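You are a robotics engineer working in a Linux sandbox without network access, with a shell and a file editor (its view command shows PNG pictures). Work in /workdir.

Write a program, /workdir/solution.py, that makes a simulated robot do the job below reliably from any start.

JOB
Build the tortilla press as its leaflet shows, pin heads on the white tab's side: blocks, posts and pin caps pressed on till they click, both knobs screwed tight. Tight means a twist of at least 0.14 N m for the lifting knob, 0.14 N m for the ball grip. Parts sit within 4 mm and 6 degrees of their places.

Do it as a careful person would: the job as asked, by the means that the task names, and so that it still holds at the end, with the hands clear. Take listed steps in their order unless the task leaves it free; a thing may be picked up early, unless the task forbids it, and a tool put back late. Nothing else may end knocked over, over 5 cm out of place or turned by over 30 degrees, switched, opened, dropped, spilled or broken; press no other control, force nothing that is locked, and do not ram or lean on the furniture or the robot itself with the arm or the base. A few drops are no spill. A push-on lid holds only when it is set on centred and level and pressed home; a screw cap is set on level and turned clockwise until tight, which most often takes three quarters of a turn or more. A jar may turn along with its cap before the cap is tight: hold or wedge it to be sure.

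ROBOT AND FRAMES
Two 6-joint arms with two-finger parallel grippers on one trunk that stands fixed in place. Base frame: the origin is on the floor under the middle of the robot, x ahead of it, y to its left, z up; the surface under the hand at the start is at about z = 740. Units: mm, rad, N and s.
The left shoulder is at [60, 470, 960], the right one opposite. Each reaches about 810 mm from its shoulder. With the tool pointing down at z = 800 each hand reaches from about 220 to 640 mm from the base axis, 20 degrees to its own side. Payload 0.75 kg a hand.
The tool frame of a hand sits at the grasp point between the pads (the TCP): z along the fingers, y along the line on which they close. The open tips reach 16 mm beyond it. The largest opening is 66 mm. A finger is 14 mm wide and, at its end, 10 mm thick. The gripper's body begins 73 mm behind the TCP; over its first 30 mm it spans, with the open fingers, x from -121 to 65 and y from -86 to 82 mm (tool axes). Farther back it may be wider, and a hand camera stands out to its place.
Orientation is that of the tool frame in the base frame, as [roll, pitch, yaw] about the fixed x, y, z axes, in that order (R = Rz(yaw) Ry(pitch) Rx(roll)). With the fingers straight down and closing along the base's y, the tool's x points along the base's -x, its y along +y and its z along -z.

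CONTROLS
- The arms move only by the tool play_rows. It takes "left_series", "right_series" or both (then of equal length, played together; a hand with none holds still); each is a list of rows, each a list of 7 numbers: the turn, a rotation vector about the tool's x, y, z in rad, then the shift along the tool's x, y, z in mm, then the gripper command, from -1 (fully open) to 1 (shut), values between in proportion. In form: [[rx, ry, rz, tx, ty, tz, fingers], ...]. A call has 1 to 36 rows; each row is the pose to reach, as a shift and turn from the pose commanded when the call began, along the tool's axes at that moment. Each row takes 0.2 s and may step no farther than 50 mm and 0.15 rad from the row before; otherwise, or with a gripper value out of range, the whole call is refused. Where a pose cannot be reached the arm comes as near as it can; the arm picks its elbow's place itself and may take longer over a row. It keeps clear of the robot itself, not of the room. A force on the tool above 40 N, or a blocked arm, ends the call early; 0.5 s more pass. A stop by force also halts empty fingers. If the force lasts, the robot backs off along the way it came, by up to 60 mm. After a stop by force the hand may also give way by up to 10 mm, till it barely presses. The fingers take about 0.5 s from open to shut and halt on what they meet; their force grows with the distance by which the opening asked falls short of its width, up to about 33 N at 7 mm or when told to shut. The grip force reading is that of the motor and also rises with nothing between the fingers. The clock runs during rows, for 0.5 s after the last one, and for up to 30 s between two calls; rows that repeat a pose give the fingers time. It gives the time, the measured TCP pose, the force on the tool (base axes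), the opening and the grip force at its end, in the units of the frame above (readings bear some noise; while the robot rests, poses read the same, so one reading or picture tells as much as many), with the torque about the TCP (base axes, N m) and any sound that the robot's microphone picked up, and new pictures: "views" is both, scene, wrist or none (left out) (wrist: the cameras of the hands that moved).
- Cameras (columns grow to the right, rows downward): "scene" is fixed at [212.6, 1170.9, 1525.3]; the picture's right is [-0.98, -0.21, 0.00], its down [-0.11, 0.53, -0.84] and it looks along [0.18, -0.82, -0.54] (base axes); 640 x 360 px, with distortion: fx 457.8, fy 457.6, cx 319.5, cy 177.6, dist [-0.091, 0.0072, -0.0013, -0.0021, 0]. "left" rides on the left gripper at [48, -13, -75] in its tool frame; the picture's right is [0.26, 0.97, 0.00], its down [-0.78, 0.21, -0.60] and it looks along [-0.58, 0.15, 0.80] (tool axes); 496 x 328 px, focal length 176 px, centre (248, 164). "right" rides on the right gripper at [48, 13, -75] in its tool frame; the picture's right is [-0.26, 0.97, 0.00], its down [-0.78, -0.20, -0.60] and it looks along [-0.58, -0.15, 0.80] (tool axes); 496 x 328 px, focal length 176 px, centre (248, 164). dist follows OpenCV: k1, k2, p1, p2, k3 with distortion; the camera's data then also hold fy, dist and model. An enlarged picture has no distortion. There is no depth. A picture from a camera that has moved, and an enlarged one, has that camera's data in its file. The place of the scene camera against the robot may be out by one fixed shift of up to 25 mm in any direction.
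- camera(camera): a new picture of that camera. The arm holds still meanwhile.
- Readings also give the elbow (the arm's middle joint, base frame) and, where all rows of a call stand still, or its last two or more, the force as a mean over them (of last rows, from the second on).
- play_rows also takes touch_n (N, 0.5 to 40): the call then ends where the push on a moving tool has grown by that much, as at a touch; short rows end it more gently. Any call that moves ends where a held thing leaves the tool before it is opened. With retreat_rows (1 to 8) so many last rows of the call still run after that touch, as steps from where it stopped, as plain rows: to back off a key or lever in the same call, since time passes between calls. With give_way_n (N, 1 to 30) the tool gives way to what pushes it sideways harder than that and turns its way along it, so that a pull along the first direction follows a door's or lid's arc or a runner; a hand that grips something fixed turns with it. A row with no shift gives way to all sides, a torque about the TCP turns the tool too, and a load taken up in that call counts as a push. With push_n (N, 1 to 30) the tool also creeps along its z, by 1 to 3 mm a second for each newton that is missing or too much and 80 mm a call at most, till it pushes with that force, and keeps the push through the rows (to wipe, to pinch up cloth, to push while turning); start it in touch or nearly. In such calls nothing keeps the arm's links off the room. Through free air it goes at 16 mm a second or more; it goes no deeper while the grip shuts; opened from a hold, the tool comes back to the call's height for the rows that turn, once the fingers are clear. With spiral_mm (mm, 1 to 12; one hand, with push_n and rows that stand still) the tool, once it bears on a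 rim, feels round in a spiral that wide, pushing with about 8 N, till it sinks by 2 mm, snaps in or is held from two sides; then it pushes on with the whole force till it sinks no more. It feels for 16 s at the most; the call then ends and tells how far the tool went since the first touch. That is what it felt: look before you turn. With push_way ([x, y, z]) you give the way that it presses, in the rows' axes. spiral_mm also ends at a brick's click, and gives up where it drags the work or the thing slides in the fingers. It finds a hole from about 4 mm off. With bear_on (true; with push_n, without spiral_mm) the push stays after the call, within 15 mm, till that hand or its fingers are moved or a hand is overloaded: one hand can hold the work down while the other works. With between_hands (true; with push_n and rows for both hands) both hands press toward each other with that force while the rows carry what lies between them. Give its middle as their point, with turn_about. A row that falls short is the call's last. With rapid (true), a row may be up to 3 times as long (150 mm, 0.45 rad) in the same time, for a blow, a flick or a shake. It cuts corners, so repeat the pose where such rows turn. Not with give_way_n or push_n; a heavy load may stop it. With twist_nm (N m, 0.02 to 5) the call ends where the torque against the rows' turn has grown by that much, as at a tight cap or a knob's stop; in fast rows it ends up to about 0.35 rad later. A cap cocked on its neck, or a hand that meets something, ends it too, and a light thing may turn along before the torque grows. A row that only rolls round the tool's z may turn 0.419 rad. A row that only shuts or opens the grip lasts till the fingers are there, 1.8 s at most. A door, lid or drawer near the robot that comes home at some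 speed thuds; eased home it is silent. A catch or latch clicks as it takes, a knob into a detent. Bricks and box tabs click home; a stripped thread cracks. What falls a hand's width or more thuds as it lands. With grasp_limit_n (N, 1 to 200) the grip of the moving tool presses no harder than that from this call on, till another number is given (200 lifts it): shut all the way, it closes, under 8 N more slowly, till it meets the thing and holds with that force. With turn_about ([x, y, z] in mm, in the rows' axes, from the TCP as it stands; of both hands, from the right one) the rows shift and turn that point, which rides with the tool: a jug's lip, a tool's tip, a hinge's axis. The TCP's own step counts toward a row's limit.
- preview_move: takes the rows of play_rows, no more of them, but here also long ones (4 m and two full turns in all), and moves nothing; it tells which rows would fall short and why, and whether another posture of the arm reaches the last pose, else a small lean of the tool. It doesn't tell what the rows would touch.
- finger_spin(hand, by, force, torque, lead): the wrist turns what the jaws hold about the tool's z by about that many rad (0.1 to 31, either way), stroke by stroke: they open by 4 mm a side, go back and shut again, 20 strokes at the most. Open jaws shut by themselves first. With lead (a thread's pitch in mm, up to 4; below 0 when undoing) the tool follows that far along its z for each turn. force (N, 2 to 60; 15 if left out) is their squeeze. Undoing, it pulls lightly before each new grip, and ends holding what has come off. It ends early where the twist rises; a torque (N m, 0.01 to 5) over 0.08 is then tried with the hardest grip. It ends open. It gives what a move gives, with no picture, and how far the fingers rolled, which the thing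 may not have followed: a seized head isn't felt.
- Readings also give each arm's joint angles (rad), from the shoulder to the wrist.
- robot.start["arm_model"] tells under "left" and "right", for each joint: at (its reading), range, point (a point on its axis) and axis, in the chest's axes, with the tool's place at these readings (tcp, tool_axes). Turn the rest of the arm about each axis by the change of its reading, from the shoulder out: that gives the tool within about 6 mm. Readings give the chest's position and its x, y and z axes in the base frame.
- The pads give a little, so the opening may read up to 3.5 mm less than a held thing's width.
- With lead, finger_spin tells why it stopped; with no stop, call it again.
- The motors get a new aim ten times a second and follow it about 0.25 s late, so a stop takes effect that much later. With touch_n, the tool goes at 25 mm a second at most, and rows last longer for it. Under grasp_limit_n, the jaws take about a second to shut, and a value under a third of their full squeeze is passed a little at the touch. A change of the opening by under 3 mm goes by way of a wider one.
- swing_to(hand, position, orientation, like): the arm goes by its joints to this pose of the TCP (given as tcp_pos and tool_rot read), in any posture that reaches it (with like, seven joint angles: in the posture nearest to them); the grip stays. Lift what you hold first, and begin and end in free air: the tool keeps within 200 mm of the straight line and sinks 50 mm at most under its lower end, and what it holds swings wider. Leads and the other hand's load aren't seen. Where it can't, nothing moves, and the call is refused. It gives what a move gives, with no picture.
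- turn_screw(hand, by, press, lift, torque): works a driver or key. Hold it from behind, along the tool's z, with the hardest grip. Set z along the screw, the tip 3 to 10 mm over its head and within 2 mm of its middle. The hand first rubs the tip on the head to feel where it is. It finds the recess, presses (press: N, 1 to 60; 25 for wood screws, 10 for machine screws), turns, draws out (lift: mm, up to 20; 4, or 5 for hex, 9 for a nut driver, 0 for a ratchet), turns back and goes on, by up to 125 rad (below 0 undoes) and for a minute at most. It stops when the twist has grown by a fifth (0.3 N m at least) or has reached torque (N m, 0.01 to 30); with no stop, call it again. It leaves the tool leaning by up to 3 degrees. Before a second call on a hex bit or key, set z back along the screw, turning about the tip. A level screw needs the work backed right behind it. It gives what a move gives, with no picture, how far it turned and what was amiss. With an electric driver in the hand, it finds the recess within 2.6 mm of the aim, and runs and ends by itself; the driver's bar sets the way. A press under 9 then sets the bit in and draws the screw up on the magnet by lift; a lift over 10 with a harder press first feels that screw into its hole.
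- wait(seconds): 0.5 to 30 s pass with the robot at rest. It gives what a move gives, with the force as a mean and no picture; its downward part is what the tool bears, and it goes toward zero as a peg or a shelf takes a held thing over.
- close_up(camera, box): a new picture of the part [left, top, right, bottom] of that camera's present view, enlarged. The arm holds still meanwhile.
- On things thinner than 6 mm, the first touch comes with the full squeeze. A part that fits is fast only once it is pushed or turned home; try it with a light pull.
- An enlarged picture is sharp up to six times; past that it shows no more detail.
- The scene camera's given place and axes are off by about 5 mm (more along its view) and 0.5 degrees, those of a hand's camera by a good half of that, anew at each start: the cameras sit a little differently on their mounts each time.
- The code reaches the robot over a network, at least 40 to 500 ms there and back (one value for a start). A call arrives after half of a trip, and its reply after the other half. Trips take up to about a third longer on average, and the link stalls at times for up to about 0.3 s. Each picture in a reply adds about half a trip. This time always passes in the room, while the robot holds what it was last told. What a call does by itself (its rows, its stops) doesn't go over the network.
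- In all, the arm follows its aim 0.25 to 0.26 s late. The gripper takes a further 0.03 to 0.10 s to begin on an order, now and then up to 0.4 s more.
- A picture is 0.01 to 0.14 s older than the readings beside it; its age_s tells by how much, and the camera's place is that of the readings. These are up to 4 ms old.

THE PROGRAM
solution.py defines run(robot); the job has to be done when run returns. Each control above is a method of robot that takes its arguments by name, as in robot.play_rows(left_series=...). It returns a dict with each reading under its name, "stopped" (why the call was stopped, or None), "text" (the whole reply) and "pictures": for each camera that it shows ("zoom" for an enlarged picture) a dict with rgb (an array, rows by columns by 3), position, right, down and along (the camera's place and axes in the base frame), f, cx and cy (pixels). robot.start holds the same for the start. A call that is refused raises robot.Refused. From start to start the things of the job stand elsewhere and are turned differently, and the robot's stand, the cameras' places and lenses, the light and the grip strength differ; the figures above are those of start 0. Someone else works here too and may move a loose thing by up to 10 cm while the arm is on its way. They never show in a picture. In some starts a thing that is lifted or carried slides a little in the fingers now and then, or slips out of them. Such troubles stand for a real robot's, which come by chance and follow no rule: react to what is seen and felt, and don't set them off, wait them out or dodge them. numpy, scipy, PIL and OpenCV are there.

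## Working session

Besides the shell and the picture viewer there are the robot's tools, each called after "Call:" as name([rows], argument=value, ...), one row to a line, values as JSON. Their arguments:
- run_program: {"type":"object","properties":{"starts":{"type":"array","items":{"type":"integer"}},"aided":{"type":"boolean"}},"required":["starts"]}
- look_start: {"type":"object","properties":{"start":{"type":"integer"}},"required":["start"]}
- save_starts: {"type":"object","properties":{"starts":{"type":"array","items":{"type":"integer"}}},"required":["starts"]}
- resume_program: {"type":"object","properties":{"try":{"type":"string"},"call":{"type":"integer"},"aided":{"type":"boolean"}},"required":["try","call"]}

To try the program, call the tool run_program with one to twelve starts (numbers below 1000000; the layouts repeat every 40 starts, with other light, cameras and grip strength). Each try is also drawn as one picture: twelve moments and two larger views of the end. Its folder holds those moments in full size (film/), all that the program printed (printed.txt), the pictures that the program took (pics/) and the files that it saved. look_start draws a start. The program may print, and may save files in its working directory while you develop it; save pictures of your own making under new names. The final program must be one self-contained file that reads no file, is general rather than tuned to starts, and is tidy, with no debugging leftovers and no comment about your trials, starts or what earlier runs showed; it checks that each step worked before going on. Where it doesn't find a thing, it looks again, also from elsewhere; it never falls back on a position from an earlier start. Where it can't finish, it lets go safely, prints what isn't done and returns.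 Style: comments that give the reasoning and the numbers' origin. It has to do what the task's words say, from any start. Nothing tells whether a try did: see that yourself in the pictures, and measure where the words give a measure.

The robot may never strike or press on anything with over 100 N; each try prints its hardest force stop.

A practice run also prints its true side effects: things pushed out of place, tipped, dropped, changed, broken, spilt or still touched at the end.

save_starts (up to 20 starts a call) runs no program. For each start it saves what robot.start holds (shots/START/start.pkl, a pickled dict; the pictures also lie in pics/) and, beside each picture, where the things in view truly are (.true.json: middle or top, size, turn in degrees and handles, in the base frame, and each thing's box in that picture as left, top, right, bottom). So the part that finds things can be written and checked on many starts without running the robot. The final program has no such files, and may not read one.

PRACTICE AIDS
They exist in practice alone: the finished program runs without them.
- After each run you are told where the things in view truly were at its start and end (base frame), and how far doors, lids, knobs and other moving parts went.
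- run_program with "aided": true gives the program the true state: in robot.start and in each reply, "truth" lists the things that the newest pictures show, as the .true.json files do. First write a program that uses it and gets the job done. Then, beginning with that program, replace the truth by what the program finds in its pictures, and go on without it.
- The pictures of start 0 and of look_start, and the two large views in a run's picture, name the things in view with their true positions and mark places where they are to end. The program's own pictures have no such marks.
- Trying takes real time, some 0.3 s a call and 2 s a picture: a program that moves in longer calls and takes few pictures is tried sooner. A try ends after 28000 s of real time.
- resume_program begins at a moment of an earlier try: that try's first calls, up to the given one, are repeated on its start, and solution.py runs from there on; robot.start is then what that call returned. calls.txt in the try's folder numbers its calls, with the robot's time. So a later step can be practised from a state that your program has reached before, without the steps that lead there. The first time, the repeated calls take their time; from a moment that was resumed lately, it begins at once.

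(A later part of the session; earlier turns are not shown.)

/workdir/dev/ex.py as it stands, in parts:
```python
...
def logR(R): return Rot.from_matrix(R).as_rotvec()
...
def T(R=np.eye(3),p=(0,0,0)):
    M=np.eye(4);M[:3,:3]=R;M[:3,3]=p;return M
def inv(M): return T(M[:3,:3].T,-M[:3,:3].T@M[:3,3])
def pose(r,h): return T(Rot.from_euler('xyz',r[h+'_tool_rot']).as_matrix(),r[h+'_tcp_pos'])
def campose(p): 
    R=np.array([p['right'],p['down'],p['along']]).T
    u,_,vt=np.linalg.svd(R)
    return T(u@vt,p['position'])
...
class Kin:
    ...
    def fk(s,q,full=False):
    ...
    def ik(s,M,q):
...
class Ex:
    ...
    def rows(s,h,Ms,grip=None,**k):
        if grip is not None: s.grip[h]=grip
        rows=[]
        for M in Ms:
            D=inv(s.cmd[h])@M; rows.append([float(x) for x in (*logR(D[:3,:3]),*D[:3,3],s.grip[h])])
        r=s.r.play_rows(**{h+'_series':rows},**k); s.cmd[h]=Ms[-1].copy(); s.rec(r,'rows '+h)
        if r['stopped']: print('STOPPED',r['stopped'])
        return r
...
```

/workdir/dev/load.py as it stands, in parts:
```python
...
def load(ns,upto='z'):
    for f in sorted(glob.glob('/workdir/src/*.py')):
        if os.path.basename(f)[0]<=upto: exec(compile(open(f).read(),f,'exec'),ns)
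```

Call:
run_program(starts=[1,2,3], aided=true)

```text
start 1: the program ran to its end; ended at 101 s after 72 calls; force stops 0; side effects: none; picture: runs/007_start1/film.png
truly, at the start (base frame, mm): press base middle [401.0, 105.0, 756.0], turned -91.0 degrees; pressing disc middle [520.0, 375.0, 751.0], turned -91.0 degrees; top plate middle [347.0, 388.0, 759.0], turned -86.0 degrees; press lever middle [541.0, 111.0, 756.0], turned -104.0 degrees; long pin middle [529.0, -60.0, 758.0], turned 90.0 degrees; short pin middle [518.0, -94.0, 758.0], turned 90.0 degrees; hinge block middle [669.0, -144.0, 753.0], turned -136.0 degrees; hinge block middle [383.0, -176.0, 753.0], turned -19.0 degrees; lever post middle [411.0, -67.0, 773.0], turned 36.0 degrees; lever post middle [320.0, -92.0, 773.0], turned 16.0 degrees; pin cap middle [525.0, -127.0, 757.0], turned 90.0 degrees; pin cap middle [525.0, -161.0, 757.0], turned 90.0 degrees; lifting knob middle [387.0, -126.0, 750.0], turned 28.0 degrees; ball grip middle [532.0, -211.0, 759.0], turned -7.0 degrees; pin rest middle [525.0, -110.0, 748.0], turned -90.0 degrees; tortilla press leaflet middle [776.0, 173.0, 873.0], turned -87.0 degrees
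truly, at the end (base frame, mm): press base middle [401.0, 105.0, 756.0], turned -91.0 degrees; pressing disc middle [520.0, 375.0, 751.0], turned -91.0 degrees; top plate middle [347.0, 388.0, 759.0], turned -86.0 degrees; press lever middle [541.0, 111.0, 756.0], turned -104.0 degrees; long pin middle [529.0, -60.0, 758.0], turned 90.0 degrees; short pin middle [518.0, -94.0, 758.0], turned 90.0 degrees; hinge block middle [669.0, -144.0, 753.0], turned -136.0 degrees; hinge block middle [383.0, -176.0, 753.0], turned -19.0 degrees; lever post middle [411.0, -67.0, 773.0], turned 36.0 degrees; lever post middle [320.0, -92.0, 773.0], turned 16.0 degrees; pin cap middle [525.0, -127.0, 757.0], turned 90.0 degrees; pin cap middle [525.0, -161.0, 757.0], turned 90.0 degrees; lifting knob middle [387.0, -126.0, 750.0], turned 28.0 degrees; ball grip middle [532.0, -211.0, 759.0], turned -7.0 degrees; sieve disc middle [350.0, 585.0, 751.0], turned 90.0 degrees; mill paddle middle [485.0, 580.0, 786.0], turned 120.0 degrees
2 916.886] [-4.229  4.518 -8.486] [-0.003 -0.002 -0.022 -0.     0.002 -0.003] None
left [422.898 164.283 973.728] [-2.398  3.517 -8.228] [ 0.001 -0.002 -0.023  0.006  0.01  -0.003] None
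left [403.105  93.    957.102] [-3.105  1.3   -8.702] [-0.004 -0.006 -0.018  0.001  0.008 -0.006] None
left [414.316 240.189 886.574] [ -4.116   0.611 -11.574] [-0.003 -0.026 -0.003  0.008  0.    -0.008] None
left [481.866 180.935 934.651] [-3.266  1.865 -6.351] [ 0.001 -0.006 -0.012 -0.003 -0.003 -0.003] None
left [448.641 122.814 940.854] [  0.159   2.386 -18.254] [ 0.004 -0.038  0.004  0.004 -0.007  0.001] None
left [438.375  63.079 910.105] [-3.075  2.321 -8.305] [ 0.001 -0.004 -0.02  -0.009  0.005  0.001] None
left [419.995 208.403 905.691] [ -2.095   1.697 -14.391] [ 0.    -0.027 -0.008  0.002  0.01  -0.005] None
left [255.469  40.35  893.54 ] [-0.269  3.55  -7.04 ] [ 0.002 -0.009 -0.011 -0.007  0.003  0.005] None
left [327.485 162.526 947.246] [-0.685  0.074 -9.446] [ 0.001 -0.023  0.001 -0.013  0.002  0.019] None
left [307.932 111.04  898.147] [-1.532  5.16  -6.647] [ 0.004 -0.004 -0.014 -0.013  0.006  0.003] None
left [270.703 162.462 867.079] [-1.703  0.038 -6.279] [-0.003 -0.022  0.007 -0.008 -0.005  0.009] None
right [396.162  34.563 914.191] [ -2.562  -2.163 -11.091] [-0.    -0.011 -0.011 -0.007  0.001 -0.002] None
right [394.639  42.207 919.263] [ -3.839  -4.107 -27.363] [-0.001 -0.034 -0.019 -0.001  0.005 -0.005] None
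right [365.402 -26.732 907.726] [ -1.502  -1.768 -20.126] [-0.001 -0.037 -0.001 -0.     0.002  0.001] None
right [406.922  65.896 938.168] [ -0.322  -2.896 -11.068] [ 0.003 -0.007 -0.021 -0.003  0.005  0.004] None
right [378.58   91.718 954.922] [ -0.88   -2.318 -26.322] [ 0.001 -0.037 -0.006  0.003 -0.004 -0.008] None
right [422.971  20.931 924.572] [-2.271 -2.231 -8.972] [ 0.001 -0.01  -0.01  -0.004 -0.007 -0.002] None
right [292.47   25.828 945.763] [ -1.87   -0.828 -18.863] [-0.001 -0.033 -0.002 -0.009 -0.001  0.007] None
right [331.879  34.111 939.831] [ -1.679  -3.411 -16.431] [-0.001 -0.022 -0.01   0.005 -0.007 -0.01 ] None
right [360.593   0.454 976.532] [ -1.393  -4.154 -23.132] [ 0.003 -0.031 -0.017  0.001  0.    -0.006] None
right [313.925  32.085 913.875] [-2.925 -1.985 -7.975] [-0.004 -0.007 -0.011  0.001  0.    -0.004] None
right [401.271 -28.923 887.397] [-2.071 -3.177 -8.797] [ 0.002 -0.008 -0.014  0.001  0.002  0.001] None
right [328.467  -2.144 874.748] [ -4.467  -2.956 -18.648] [-0.003 -0.032 -0.005 -0.003 -0.001  0.001] None

start 2: the program ran to its end; ended at 153 s after 72 calls; force stops 0; side effects: none; picture: runs/007_start2/film.png
truly, at the start (base frame, mm): press base middle [405.0, 98.0, 756.0], turned -91.0 degrees; pressing disc middle [548.0, 320.0, 751.0], turned 11.0 degrees; top plate middle [356.0, 393.0, 759.0], turned -83.0 degrees; press lever middle [636.0, -66.0, 756.0], turned 90.0 degrees; long pin middle [529.0, -60.0, 758.0], turned 90.0 degrees; short pin middle [518.0, -94.0, 758.0], turned 90.0 degrees; hinge block middle [283.0, 18.0, 753.0], turned 103.0 degrees; hinge block middle [404.0, -83.0, 753.0], turned 118.0 degrees; lever post middle [371.0, -185.0, 773.0], turned -57.0 degrees;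 lever post middle [523.0, 32.0, 773.0], turned -58.0 degrees; pin cap middle [525.0, -127.0, 757.0], turned 90.0 degrees; pin cap middle [525.0, -161.0, 757.0], turned 90.0 degrees; lifting knob middle [343.0, -65.0, 750.0], turned 166.0 degrees; ball grip middle [436.0, -188.0, 759.0], turned -103.0 degrees; pin rest middle [525.0, -110.0, 748.0], turned -90.0 degrees
truly, at the end (base frame, mm): press base middle [405.0, 98.0, 756.0], turned -91.0 degrees; pressing disc middle [548.0, 320.0, 751.0], turned 11.0 degrees; top plate middle [356.0, 393.0, 759.0], turned -83.0 degrees; press lever middle [636.0, -66.0, 756.0], turned 90.0 degrees; long pin middle [529.0, -60.0, 758.0], turned 90.0 degrees; short pin middle [518.0, -94.0, 758.0], turned 90.0 degrees; hinge block middle [283.0, 18.0, 753.0], turned 103.0 degrees; hinge block middle [404.0, -83.0, 753.0], turned 118.0 degrees; lever post middle [371.0, -185.0, 773.0], turned -57.0 degrees; lever post middle [523.0, 32.0, 773.0], turned -58.0 degrees; pin cap middle [525.0, -127.0, 757.0], turned 90.0 degrees; pin cap middle [525.0, -161.0, 757.0], turned 90.0 degrees; lifting knob middle [343.0, -65.0, 750.0], turned 166.0 degrees; ball grip middle [436.0, -188.0, 759.0], turned -103.0 degrees; sieve disc middle [350.0, 585.0, 751.0], turned 90.0 degrees; pin rest middle [525.0, -110.0, 748.0], turned -90.0 degrees
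.713 973.966] [-1.319  5.587 -7.966] [ 0.008 -0.002 -0.024  0.004  0.007  0.002] None
left [407.77   85.025 957.281] [-1.77   2.975 -6.481] [ 0.001 -0.004 -0.018  0.     0.001 -0.006] None
left [419.53  233.215 887.058] [ -3.13    1.985 -11.858] [ 0.002 -0.026 -0.001  0.009 -0.006 -0.001] None
left [486.385 172.891 935.42 ] [-3.485  3.409 -8.32 ] [ 0.002 -0.002 -0.025  0.002  0.007 -0.006] None
left [453.621 116.108 940.676] [ -0.621   1.992 -18.476] [ 0.002 -0.032 -0.007  0.002  0.006  0.003] None
left [442.686  57.    910.441] [-1.386  2.8   -9.341] [ 0.003 -0.002 -0.028 -0.004  0.013  0.001] None
left [425.267 201.624 905.995] [ -2.767   2.976 -15.595] [ 0.002 -0.026 -0.013  0.     0.009 -0.001] None
left [259.846  32.268 893.708] [-1.846  4.332 -6.708] [ 0.001 -0.004 -0.016 -0.004  0.003 -0.   ] None
left [332.326 156.328 947.585] [-1.226  0.672 -6.985] [-0.001 -0.017  0.005 -0.022 -0.016  0.023] None
left [312.39  103.234 898.902] [-2.89   4.566 -8.502] [-0.001 -0.007 -0.017 -0.003  0.006 -0.005] None
left [275.044 156.532 867.795] [-1.544  1.668 -7.395] [-0.002 -0.021  0.001 -0.002 -0.003 -0.006] None
left [320.017   6.75  980.134] [-2.017  1.75  -8.634] [-0.002 -0.007 -0.015  0.001  0.001 -0.005] None
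right [399.061  26.82  913.918] [-3.961 -4.72  -9.518] [ 0.    -0.001 -0.023 -0.009  0.001 -0.   ] None
right [398.219  33.928 919.012] [ -4.319  -4.728 -23.112] [-0.004 -0.024 -0.024  0.007  0.007 -0.013] None
right [369.778 -34.944 907.682] [ -1.178  -0.456 -21.082] [ 0.    -0.044  0.009 -0.007 -0.003  0.003] None
right [410.579  57.53  938.104] [-0.179 -2.73  -9.904] [ 0.005 -0.01  -0.009 -0.008 -0.003  0.007] None
right [383.381  83.508 955.01 ] [  0.719  -1.508 -27.01 ] [ 0.002 -0.045  0.008  0.003 -0.01  -0.005] None
right [257.009  87.929 874.557] [ -2.509  -2.529 -10.557] [-0.002 -0.01  -0.016 -0.006  0.002 -0.003] None
right [428.021  13.38  924.928] [-2.021 -2.98  -9.228] [-0.    -0.006 -0.015 -0.001 -0.002 -0.001] None
right [296.436  17.305 945.639] [  0.164  -0.705 -19.539] [ 0.002 -0.037  0.003 -0.005 -0.002  0.009] None
right [336.316  25.7   939.831] [ -0.416  -1.3   -11.631] [-0.003 -0.023  0.005  0.004 -0.012 -0.008] None
right [364.988  -8.076 976.314] [ -1.788  -3.024 -22.114] [-0.001 -0.033 -0.01   0.009 -0.007 -0.008] None
right [317.295  23.928 913.726] [-2.095 -3.528 -8.626] [ 0.    -0.008 -0.012 -0.006 -0.003  0.007] None
right [414.494  35.328 945.28 ] [ -1.294  -1.728 -11.18 ] [ 0.    -0.01  -0.016 -0.002  0.003 -0.004] None

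start 3: the program ran to its end; ended at 120 s after 72 calls; force stops 0; side effects: none; picture: runs/007_start3/film.png
truly, at the start (base frame, mm): press base middle [406.0, 100.0, 756.0], turned -91.0 degrees; pressing disc middle [599.0, 410.0, 751.0], turned -109.0 degrees; top plate middle [360.0, 367.0, 759.0], turned -80.0 degrees; press lever middle [547.0, 164.0, 756.0], turned -87.0 degrees; long pin middle [534.0, -61.0, 758.0], turned 98.0 degrees; short pin middle [528.0, -97.0, 758.0], turned 98.0 degrees; hinge block middle [363.0, -193.0, 753.0], turned 71.0 degrees; hinge block middle [419.0, -209.0, 753.0], turned -41.0 degrees; lever post middle [642.0, -175.0, 773.0], turned 6.0 degrees; lever post middle [295.0, -44.0, 773.0], turned 59.0 degrees; pin cap middle [539.0, -129.0, 757.0], turned 98.0 degrees; pin cap middle [544.0, -162.0, 757.0], turned 98.0 degrees; lifting knob middle [300.0, -112.0, 750.0], turned -52.0 degrees; ball grip middle [380.0, -95.0, 759.0], turned 43.0 degrees; pin rest middle [537.0, -112.0, 748.0], turned -82.0 degrees
truly, at the end (base frame, mm): press base middle [406.0, 100.0, 756.0], turned -91.0 degrees; pressing disc middle [599.0, 410.0, 751.0], turned -109.0 degrees; top plate middle [360.0, 367.0, 759.0], turned -80.0 degrees; press lever middle [547.0, 164.0, 756.0], turned -87.0 degrees; long pin middle [534.0, -61.0, 758.0], turned 98.0 degrees; short pin middle [528.0, -97.0, 758.0], turned 98.0 degrees; hinge block middle [363.0, -193.0, 753.0], turned 71.0 degrees; hinge block middle [419.0, -209.0, 753.0], turned -41.0 degrees; lever post middle [642.0, -175.0, 773.0], turned 6.0 degrees; lever post middle [295.0, -44.0, 773.0], turned 59.0 degrees; pin cap middle [539.0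, -129.0, 757.0], turned 98.0 degrees; pin cap middle [544.0, -162.0, 757.0], turned 98.0 degrees; lifting knob middle [300.0, -112.0, 750.0], turned -52.0 degrees; ball grip middle [380.0, -95.0, 759.0], turned 43.0 degrees; sieve disc middle [350.0, 585.0, 751.0], turned 90.0 degrees; mill paddle middle [485.0, 580.0, 786.0], turned 120.0 degrees
2 973.77 ] [-2.191  4.048 -5.47 ] [ 0.004 -0.002 -0.013  0.004 -0.005 -0.004] None
left [408.222  87.602 957.104] [-1.522  1.098 -6.704] [ 0.001 -0.009 -0.008 -0.002  0.001 -0.001] None
left [419.898 235.143 886.898] [ -4.098   1.357 -11.198] [-0.002 -0.022 -0.006  0.003 -0.001 -0.   ] None
left [487.051 175.334 935.165] [-3.351  2.466 -6.365] [-0.001 -0.005 -0.01   0.003 -0.006 -0.008] None
left [453.841 117.724 940.687] [ -1.541   2.176 -17.987] [ 0.001 -0.032 -0.001  0.008 -0.008 -0.001] None
left [443.502  58.316 910.046] [-2.502  1.184 -8.346] [-0.002 -0.004 -0.02  -0.003  0.01   0.002] None
left [425.704 203.459 905.938] [ -2.404   1.841 -15.838] [-0.    -0.03  -0.007  0.001  0.008 -0.002] None
left [260.545  35.021 893.419] [-1.845  3.579 -8.219] [ 0.    -0.009 -0.013 -0.006  0.006 -0.002] None
left [332.863 157.668 947.37 ] [ -2.063   1.932 -10.27 ] [ 0.    -0.019 -0.006 -0.003  0.003  0.003] None
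left [313.085 105.661 898.407] [-3.385  4.439 -6.207] [-0.003 -0.002 -0.018 -0.001  0.005 -0.011] None
left [275.912 158.034 867.585] [-2.412  1.266 -7.485] [-0.006 -0.021 -0.001  0.001 -0.002 -0.002] None
left [320.266   9.32  979.854] [ 0.234  0.48  -8.154] [ 0.001 -0.016 -0.    -0.001 -0.003  0.005] None
right [400.125  28.472 913.63 ] [ 0.975 -0.572 -9.73 ] [ 0.003 -0.024  0.018 -0.014 -0.015  0.016] None
right [399.479  35.689 918.77 ] [ -3.679  -3.089 -27.17 ] [-0.002 -0.041 -0.004 -0.001 -0.007 -0.006] None
right [371.045 -33.009 907.483] [ -2.245  -0.691 -20.683] [-0.001 -0.037 -0.    -0.002  0.006  0.001] None
right [411.847  59.276 937.883] [  1.153  -2.276 -10.883] [ 0.005 -0.022  0.009 -0.003 -0.012  0.005] None
right [384.825  85.552 954.922] [  0.675  -3.052 -26.622] [ 0.004 -0.04  -0.001 -0.002 -0.007 -0.001] None
right [258.153  89.613 874.447] [-1.153 -4.813 -9.847] [ 0.     0.013 -0.06  -0.003  0.02  -0.012] None
right [429.313  15.508 924.789] [-1.613 -1.408 -9.289] [-0.002 -0.011 -0.007  0.004 -0.003 -0.005] None
right [297.743  19.139 945.511] [ -1.443  -1.839 -20.811] [ 0.    -0.036 -0.004 -0.01   0.001  0.007] None
right [337.701  27.63  939.747] [ -1.601  -1.53  -14.347] [-0.001 -0.022 -0.005  0.003 -0.002 -0.011] None
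right [366.3    -6.147 976.119] [  1.5    -2.153 -25.419] [ 0.004 -0.041 -0.01   0.002  0.008 -0.004] None
right [318.444  25.696 913.496] [ -0.044  -3.496 -11.096] [ 0.004 -0.016 -0.009 -0.003 -0.     0.001] None
right [415.775  37.483 945.158] [-3.775 -0.683 -9.958] [-0.005 -0.008 -0.013 -0.002 -0.003 -0.003] None
```

View /workdir/v/a.png

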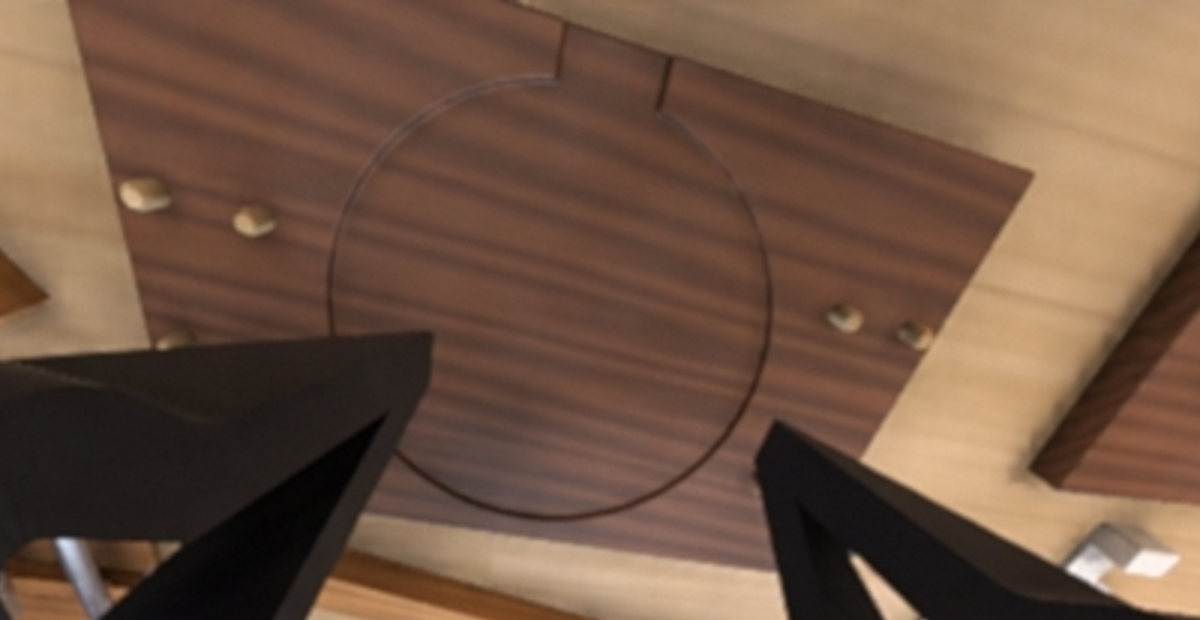

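```bash
cd /workdir; cat > dev/an1.py <<'E'
import sys; sys.path.insert(0,'/workdir/dev')
from ex import *
import glob
for d in sorted(glob.glob('runs/007_*')):
    L=pickle.load(open(d+'/log.pkl','rb'))
    for h in ('left','right'):
        k=Kin(L['start'],h); ms=[];df=[]
        print(d,h,'start mount',(inv(pose(L['start'],h))@campose(L['start']['pictures'][h]))[:3,3], L['start']['pictures'][h]['f'], L['start']['chest position'])
        for i,l in enumerate(L['log']):
            if l['what'].startswith('zoom '+h):
                r=L['log'][i-1]['r']; P=pose(r,h); m=inv(P)@campose(l['r']['pictures']['zoom'])
                ms.append(np.r_[m[:3,3],logR(m[:3,:3])*57.3]); F=k.fk(np.array(r[h+'_joint angles'])[J])
                df.append(np.r_[F[:3,3]-P[:3,3],logR(F[:3,:3]@P[:3,:3].T)*57.3])
        print(' mount',np.mean(ms,0),np.std(ms,0)); print(' fk',np.mean(df,0),np.std(df,0))
        q0=np.zeros(6); M,Jm,ax,pt,As=k.fk(q0,True)
print(M,ax,pt,k.at)
k=Kin(L['start'],'left');M,Jm,ax,pt,As=k.fk(q0,True);print(M,ax,pt,k.at)
E
python3 dev/an1.py
```

```text
runs/007_start1 left start mount [ 47.505 -12.573 -74.98 ] 175.8 [-0.0, -0.1, 959.9]
 mount [ 47.788 -12.628 -74.896 -31.211 -24.015  72.375] [0.261 0.353 0.247 0.053 0.076 0.036]
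 fk [-0.053 -0.116 -0.228  0.011  0.013 -0.003] [0.234 0.262 0.28  0.062 0.044 0.053]
runs/007_start1 right start mount [ 48.551  12.53  -74.633] 175.8 [-0.0, -0.1, 959.9]
 mount [ 48.329  12.417 -74.699 -25.73  -33.379 100.73 ] [0.211 0.247 0.129 0.044 0.055 0.049]
 fk [ 0.123 -0.22  -0.15  -0.024  0.005 -0.009] [0.361 0.264 0.299 0.082 0.043 0.069]
runs/007_start2 left start mount [ 48.023 -13.229 -74.843] 175.8 [-0.1, 0.1, 959.9]
 mount [ 47.909 -13.12  -74.809 -31.152 -23.961  72.441] [0.33  0.311 0.232 0.076 0.047 0.036]
 fk [-0.085  0.242 -0.231  0.015  0.005  0.031] [0.257 0.222 0.332 0.059 0.054 0.05 ]
runs/007_start2 right start mount [ 48.494  13.087 -74.418] 175.8 [-0.1, 0.1, 959.9]
 mount [ 48.48   13.078 -74.689 -25.68  -33.357 100.825] [0.275 0.329 0.269 0.054 0.064 0.033]
 fk [-0.062  0.046 -0.131 -0.019  0.001 -0.012] [0.28  0.284 0.347 0.073 0.047 0.053]
runs/007_start3 left start mount [ 47.625 -13.126 -74.946] 175.8 [-0.0, 0.0, 960.0]
 mount [ 47.858 -12.911 -74.739 -31.19  -23.972  72.485] [0.165 0.403 0.225 0.057 0.076 0.058]
 fk [-0.033 -0.056 -0.079  0.016  0.002 -0.017] [0.322 0.242 0.291 0.05  0.059 0.054]
runs/007_start3 right start mount [ 48.922  13.209 -74.621] 175.8 [-0.0, 0.0, 960.0]
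 mount [ 48.603  12.812 -74.648 -25.689 -33.322 100.854] [0.179 0.214 0.169 0.051 0.059 0.035]
 fk [ 0.064  0.023 -0.09  -0.015  0.004  0.005] [0.33  0.266 0.443 0.062 0.036 0.067]
[[   1.      -0.001   -0.001  119.341]
 [   0.001    1.      -0.    -470.098]
 [   0.001    0.       1.    1759.804]
 [   0.       0.       0.       1.   ]] [[ 0.  0.  1.]
 [-0.  1.  0.]
 [-0.  1. -0.]
 [-0. -0.  1.]
 [-0.  1.  0.]
 [-0. -0.  1.]] [[  60.    -470.     912.   ]
 [  60.    -470.     960.   ]
 [ 119.539 -469.964 1260.004]
 [ 119.534 -469.985 1459.965]
 [ 119.479 -469.963 1559.981]
 [ 119.412 -470.005 1664.792]] [0.886 0.173 1.467 0.001 1.518 0.881]
[[   1.       0.001   -0.001  119.492]
 [  -0.001    1.      -0.     470.016]
 [   0.001    0.       1.    1759.761]
 [   0.       0.       0.       1.   ]] [[ 0.  0. -1.]
 [ 0.  1.  0.]
 [ 0.  1. -0.]
 [-0.  0. -1.]
 [ 0.  1.  0.]
 [ 0.  0. -1.]] [[  60.     470.     911.9  ]
 [  60.     470.     960.   ]
 [ 119.567  469.949 1260.036]
 [ 119.629  469.947 1459.997]
 [ 119.608  470.023 1560.038]
 [ 119.624  469.94  1664.751]] [0.892 0.212 1.393 0.    1.552 0.887]
```

```bash
cd /workdir; cat > dev/an2.py <<'E'
import sys; sys.path.insert(0,'/workdir/dev')
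from ex import *
import glob
class Nom(Kin):
    def __init__(s,h):
        sg=1 if h=='left' else -1
        s.at=np.zeros(6); y=470*sg
        s.pt=np.array([[60,y,960],[60,y,960],[119.55,y,1260],[119.55,y,1560],[119.55,y,1560],[119.55,y,1560.]])
        s.ax=np.array([[0,0,-sg],[0,1,0],[0,1,0],[0,0,-sg],[0,1,0],[0,0,-sg]],float)
        s.M=T(np.eye(3),[119.55,y,1759.8])
if __name__=='__main__':
  allrows=[]
  for d in sorted(glob.glob('runs/007_*')):
    L=pickle.load(open(d+'/log.pkl','rb'))
    for h in ('left','right'):
        k=Nom(h); rows=[];df=[]
        for i,l in enumerate(L['log']):
            if l['what']=='rows '+h and h+'_mean force' in l['r']:
                r=l['r']; q=np.array(r[h+'_joint angles'])[J]; P=pose(r,h)
                q=k.ik(P,q); qc=k.ik(l['cmd'][h],q); df.append(q-np.array(r[h+'_joint angles'])[J])
                F,Jm,ax,pt,As=k.fk(q,True); Jm=Jm.copy(); Jm[:3]/=1000
                tau=Jm.T@np.r_[r[h+'_mean force'],r[h+'_torque']]
                g=lambda p:np.cross(p-pt,[0,0,-1e-3])
                # levers of unit weights
                W=pt[4]; 
                mom=lambda v:ax@np.cross(v,[0,0,-1.])
                reg=np.array([mom(As[1][:3,2]),mom(As[1][:3,0]),mom(As[2][:3,2]),mom(F[:3,2]),mom(F[:3,0]),mom(F[:3,1])]).T
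                rows.append((qc-q,tau,reg,q))
        allrows+=rows
        print(d,h,np.std(df,0)*1000)
        e=np.array([r[0] for r in rows]);tau=np.array([r[1] for r in rows])
  e=np.array([r[0] for r in allrows]);tau=np.array([r[1] for r in allrows]);reg=np.array([r[2] for r in allrows]);q=np.array([r[3] for r in allrows])
  ok=q[:,2]>0.5
  for j,cols in enumerate([[],[0,1,2,3,4],[2,3,4],[3,4],[3,4],[4]]):
    A=np.c_[tau[:,j],reg[:,j][:,cols]][ok]; c,*_=np.linalg.lstsq(A,e[ok,j],rcond=None)
    print(j,'K',-1/c[0],'coef*1000',c[1:]*1000,'res*1000',np.std(A@c-e[ok,j])*1000,'tau pct',np.percentile(tau[ok,j],[2,10,25,50,75,90,98]))
E
python3 dev/an2.py
```

```text
runs/007_start1 left [0.537 0.754 1.468 0.878 1.612 0.94 ]
runs/007_start1 right [0.66  0.952 1.349 0.657 1.746 1.244]
runs/007_start2 left [0.663 0.743 1.572 1.205 1.801 1.116]
runs/007_start2 right [0.616 0.957 1.454 1.033 1.703 1.021]
runs/007_start3 left [0.897 0.78  1.313 1.762 1.221 2.301]
runs/007_start3 right [0.719 1.055 1.753 1.243 1.134 1.586]
0 K 3453.9518375442944 coef*1000 [] res*1000 2.8197722700922516 tau pct [-1.374 -0.904 -0.664 -0.133  0.5    0.719  0.95 ]
1 K -2201.484028375046 coef*1000 [-11.321 -28.479  15.732 -17.959  -1.455] res*1000 11.794067100291828 tau pct [-0.283  0.024  0.309  0.551  1.087  1.617  2.535]
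2 K 440.2194032915755 coef*1000 [-9.119  4.972 -0.127] res*1000 8.861834038939353 tau pct [-3.195 -2.63  -2.213  2.149  2.967  3.34   3.636]
3 K 5181.540200701995 coef*1000 [-12.005   1.728] res*1000 4.574326365595678 tau pct [-0.476 -0.27  -0.086  0.041  0.18   0.282  0.481]
4 K -1469.180058063616 coef*1000 [-7.67  -1.666] res*1000 6.023569308896189 tau pct [-2.607 -2.114 -1.328  1.371  2.074  2.726  3.158]
5 K -36.07773007608053 coef*1000 [-0.483] res*1000 6.588047092409646 tau pct [-0.071 -0.052 -0.031 -0.003  0.031  0.057  0.078]
```

```bash
cd /workdir; cat > dev/an3.py <<'E'
import sys; sys.path.insert(0,'/workdir/dev')
from an2 import *
rows=[]
for d in sorted(glob.glob('runs/007_*')):
    L=pickle.load(open(d+'/log.pkl','rb'))
    for h in ('left','right'):
        k=Nom(h); prev=None
        for i,l in enumerate(L['log']):
            if l['what']=='rows '+h and h+'_mean force' in l['r']:
                r=l['r']; q=np.array(r[h+'_joint angles'])[J]; P=pose(r,h)
                q=k.ik(P,q); qc=k.ik(l['cmd'][h],q)
                F,Jm,ax,pt,As=k.fk(q,True); f=np.array(r[h+'_mean force']); t=np.array(r[h+'_torque'])
                a=Jm[:3].T@f/1000; b=np.cross(ax,pt[4]-pt)@f/1000; c=ax@t
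                mom=lambda v:ax@np.cross(v,[0,0,-1.])
                reg=np.array([mom(As[1][:3,2]),mom(As[1][:3,0]),mom(As[2][:3,2]),mom(F[:3,2]),mom(F[:3,0]),mom(F[:3,1])]).T
                if prev is not None:
                    A=prev; M=l['cmd'][h]; Mb=T(A[:3,:3]@rv(0.9*logR(A[:3,:3].T@M[:3,:3])),A[:3,3]*.1+.9*M[:3,3]); dq=qc-k.ik(Mb,qc)
                    rows.append((qc-q,a,b,c,reg,q,dq))
                prev=l['cmd'][h]
e,a,b,c,reg,q,dq=[np.array(x) for x in zip(*rows)]
ok=q[:,2]>0.5
for j,cols in enumerate([[],[0,1,2,3,4],[2,3,4],[3,4],[3,4],[4]]):
    for nm,A in (('force',np.c_[a[:,j],b[:,j] if j<3 else 0*b[:,j],c[:,j],reg[:,j][:,cols]]),('sign',np.c_[np.tanh(dq[:,j]*500),reg[:,j][:,cols]])):
        A=A[ok]; x,*_=np.linalg.lstsq(A,e[ok,j],rcond=None)
        print(j,nm,'coef*1000',x*1000,'res*1000',np.std(A@x-e[ok,j])*1000)
for j in (1,2):
    o=np.argsort(dq[:,j]); print(np.c_[dq[o,j],e[o,j]*1000,a[o,j],b[o,j],c[o,j]][::6])
E
python3 dev/an3.py
```

```text
0 force coef*1000 [ -0.407  -7.492 -12.007] res*1000 2.6394921316020614
0 sign coef*1000 [0.749] res*1000 2.757606936134342
1 force coef*1000 [  0.857  -7.949  -1.434 -18.138  -7.85    0.707  -3.481   0.622] res*1000 4.562806665415072
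1 sign coef*1000 [ 11.564 -25.913 -16.637   9.443 -17.081  -0.585] res*1000 6.746042440436009
2 force coef*1000 [ -0.97   -5.024  -5.202 -10.067   4.886  -1.92 ] res*1000 8.022157847377784
2 sign coef*1000 [  6.226 -10.006   5.619  -1.318] res*1000 8.177865005930242
3 force coef*1000 [  3.809   0.    -23.392  -8.915   1.5  ] res*1000 4.287340935596548
3 sign coef*1000 [ 2.583 -7.874  1.573] res*1000 3.965797924444676
4 force coef*1000 [ -0.492  -0.    -19.971  -6.459  -0.116] res*1000 5.233954732259449
4 sign coef*1000 [ 3.533 -7.097  0.133] res*1000 5.306026348033003
5 force coef*1000 [-0.    -0.    19.069  0.71 ] res*1000 6.609557822222795
5 sign coef*1000 [3.519 1.256] res*1000 5.690190490654625
[[ -0.044 -30.325   0.111   1.704   0.198]
 [ -0.017 -34.389   0.355   2.298   0.186]
 [ -0.013 -29.46    0.647   2.367  -0.234]
 [ -0.011 -31.423   0.466   2.197  -0.076]
 [ -0.008 -20.997  -0.      1.055   0.012]
 [ -0.007 -30.985   0.1     2.381  -0.241]
 [ -0.    -32.411   2.829   2.533  -0.164]
 [  0.003 -21.497  -0.314   0.41    0.152]
 [  0.022  -2.389   0.385  -0.975  -0.066]
 [  0.026  -7.498   1.313  -1.07   -0.159]
 [  0.028  -1.44    0.06   -0.845  -0.122]
 [  0.029  -2.628   0.954  -0.978  -0.195]
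 [  0.035  -8.269   0.461  -1.044  -0.21 ]
 [  0.056  -5.455   1.94   -1.331  -0.167]
 [  0.072  -5.665   1.318  -1.09   -0.237]
 [  0.1   -19.911   0.526  -0.868  -0.158]]
[[ -0.217 -56.438   2.955   0.31   -0.187]
 [ -0.181 -12.009   2.777   1.006  -0.212]
 [ -0.145 -20.502   3.659   0.978  -0.201]
 [ -0.081 -22.976   3.128   1.181  -0.117]
 [ -0.068 -11.546   3.266   1.261  -0.206]
 [ -0.045 -19.288   3.592   1.177  -0.24 ]
 [ -0.034 -15.678   2.033   0.678   0.145]
 [ -0.029 -14.273   2.851   0.999  -0.193]
 [ -0.015 -18.923   1.501   1.285  -0.229]
 [ -0.008 -17.706   1.611   1.304  -0.248]
 [  0.011  -2.784  -2.364  -0.303  -0.217]
 [  0.013   1.621  -2.363  -1.163   0.17 ]
 [  0.024  -9.517  -2.86   -0.732  -0.079]
 [  0.028  -2.454  -1.75   -1.031   0.228]
 [  0.048  -6.614  -2.168  -0.713  -0.153]
 [  0.066  -2.489  -2.277  -0.971   0.16 ]]
```

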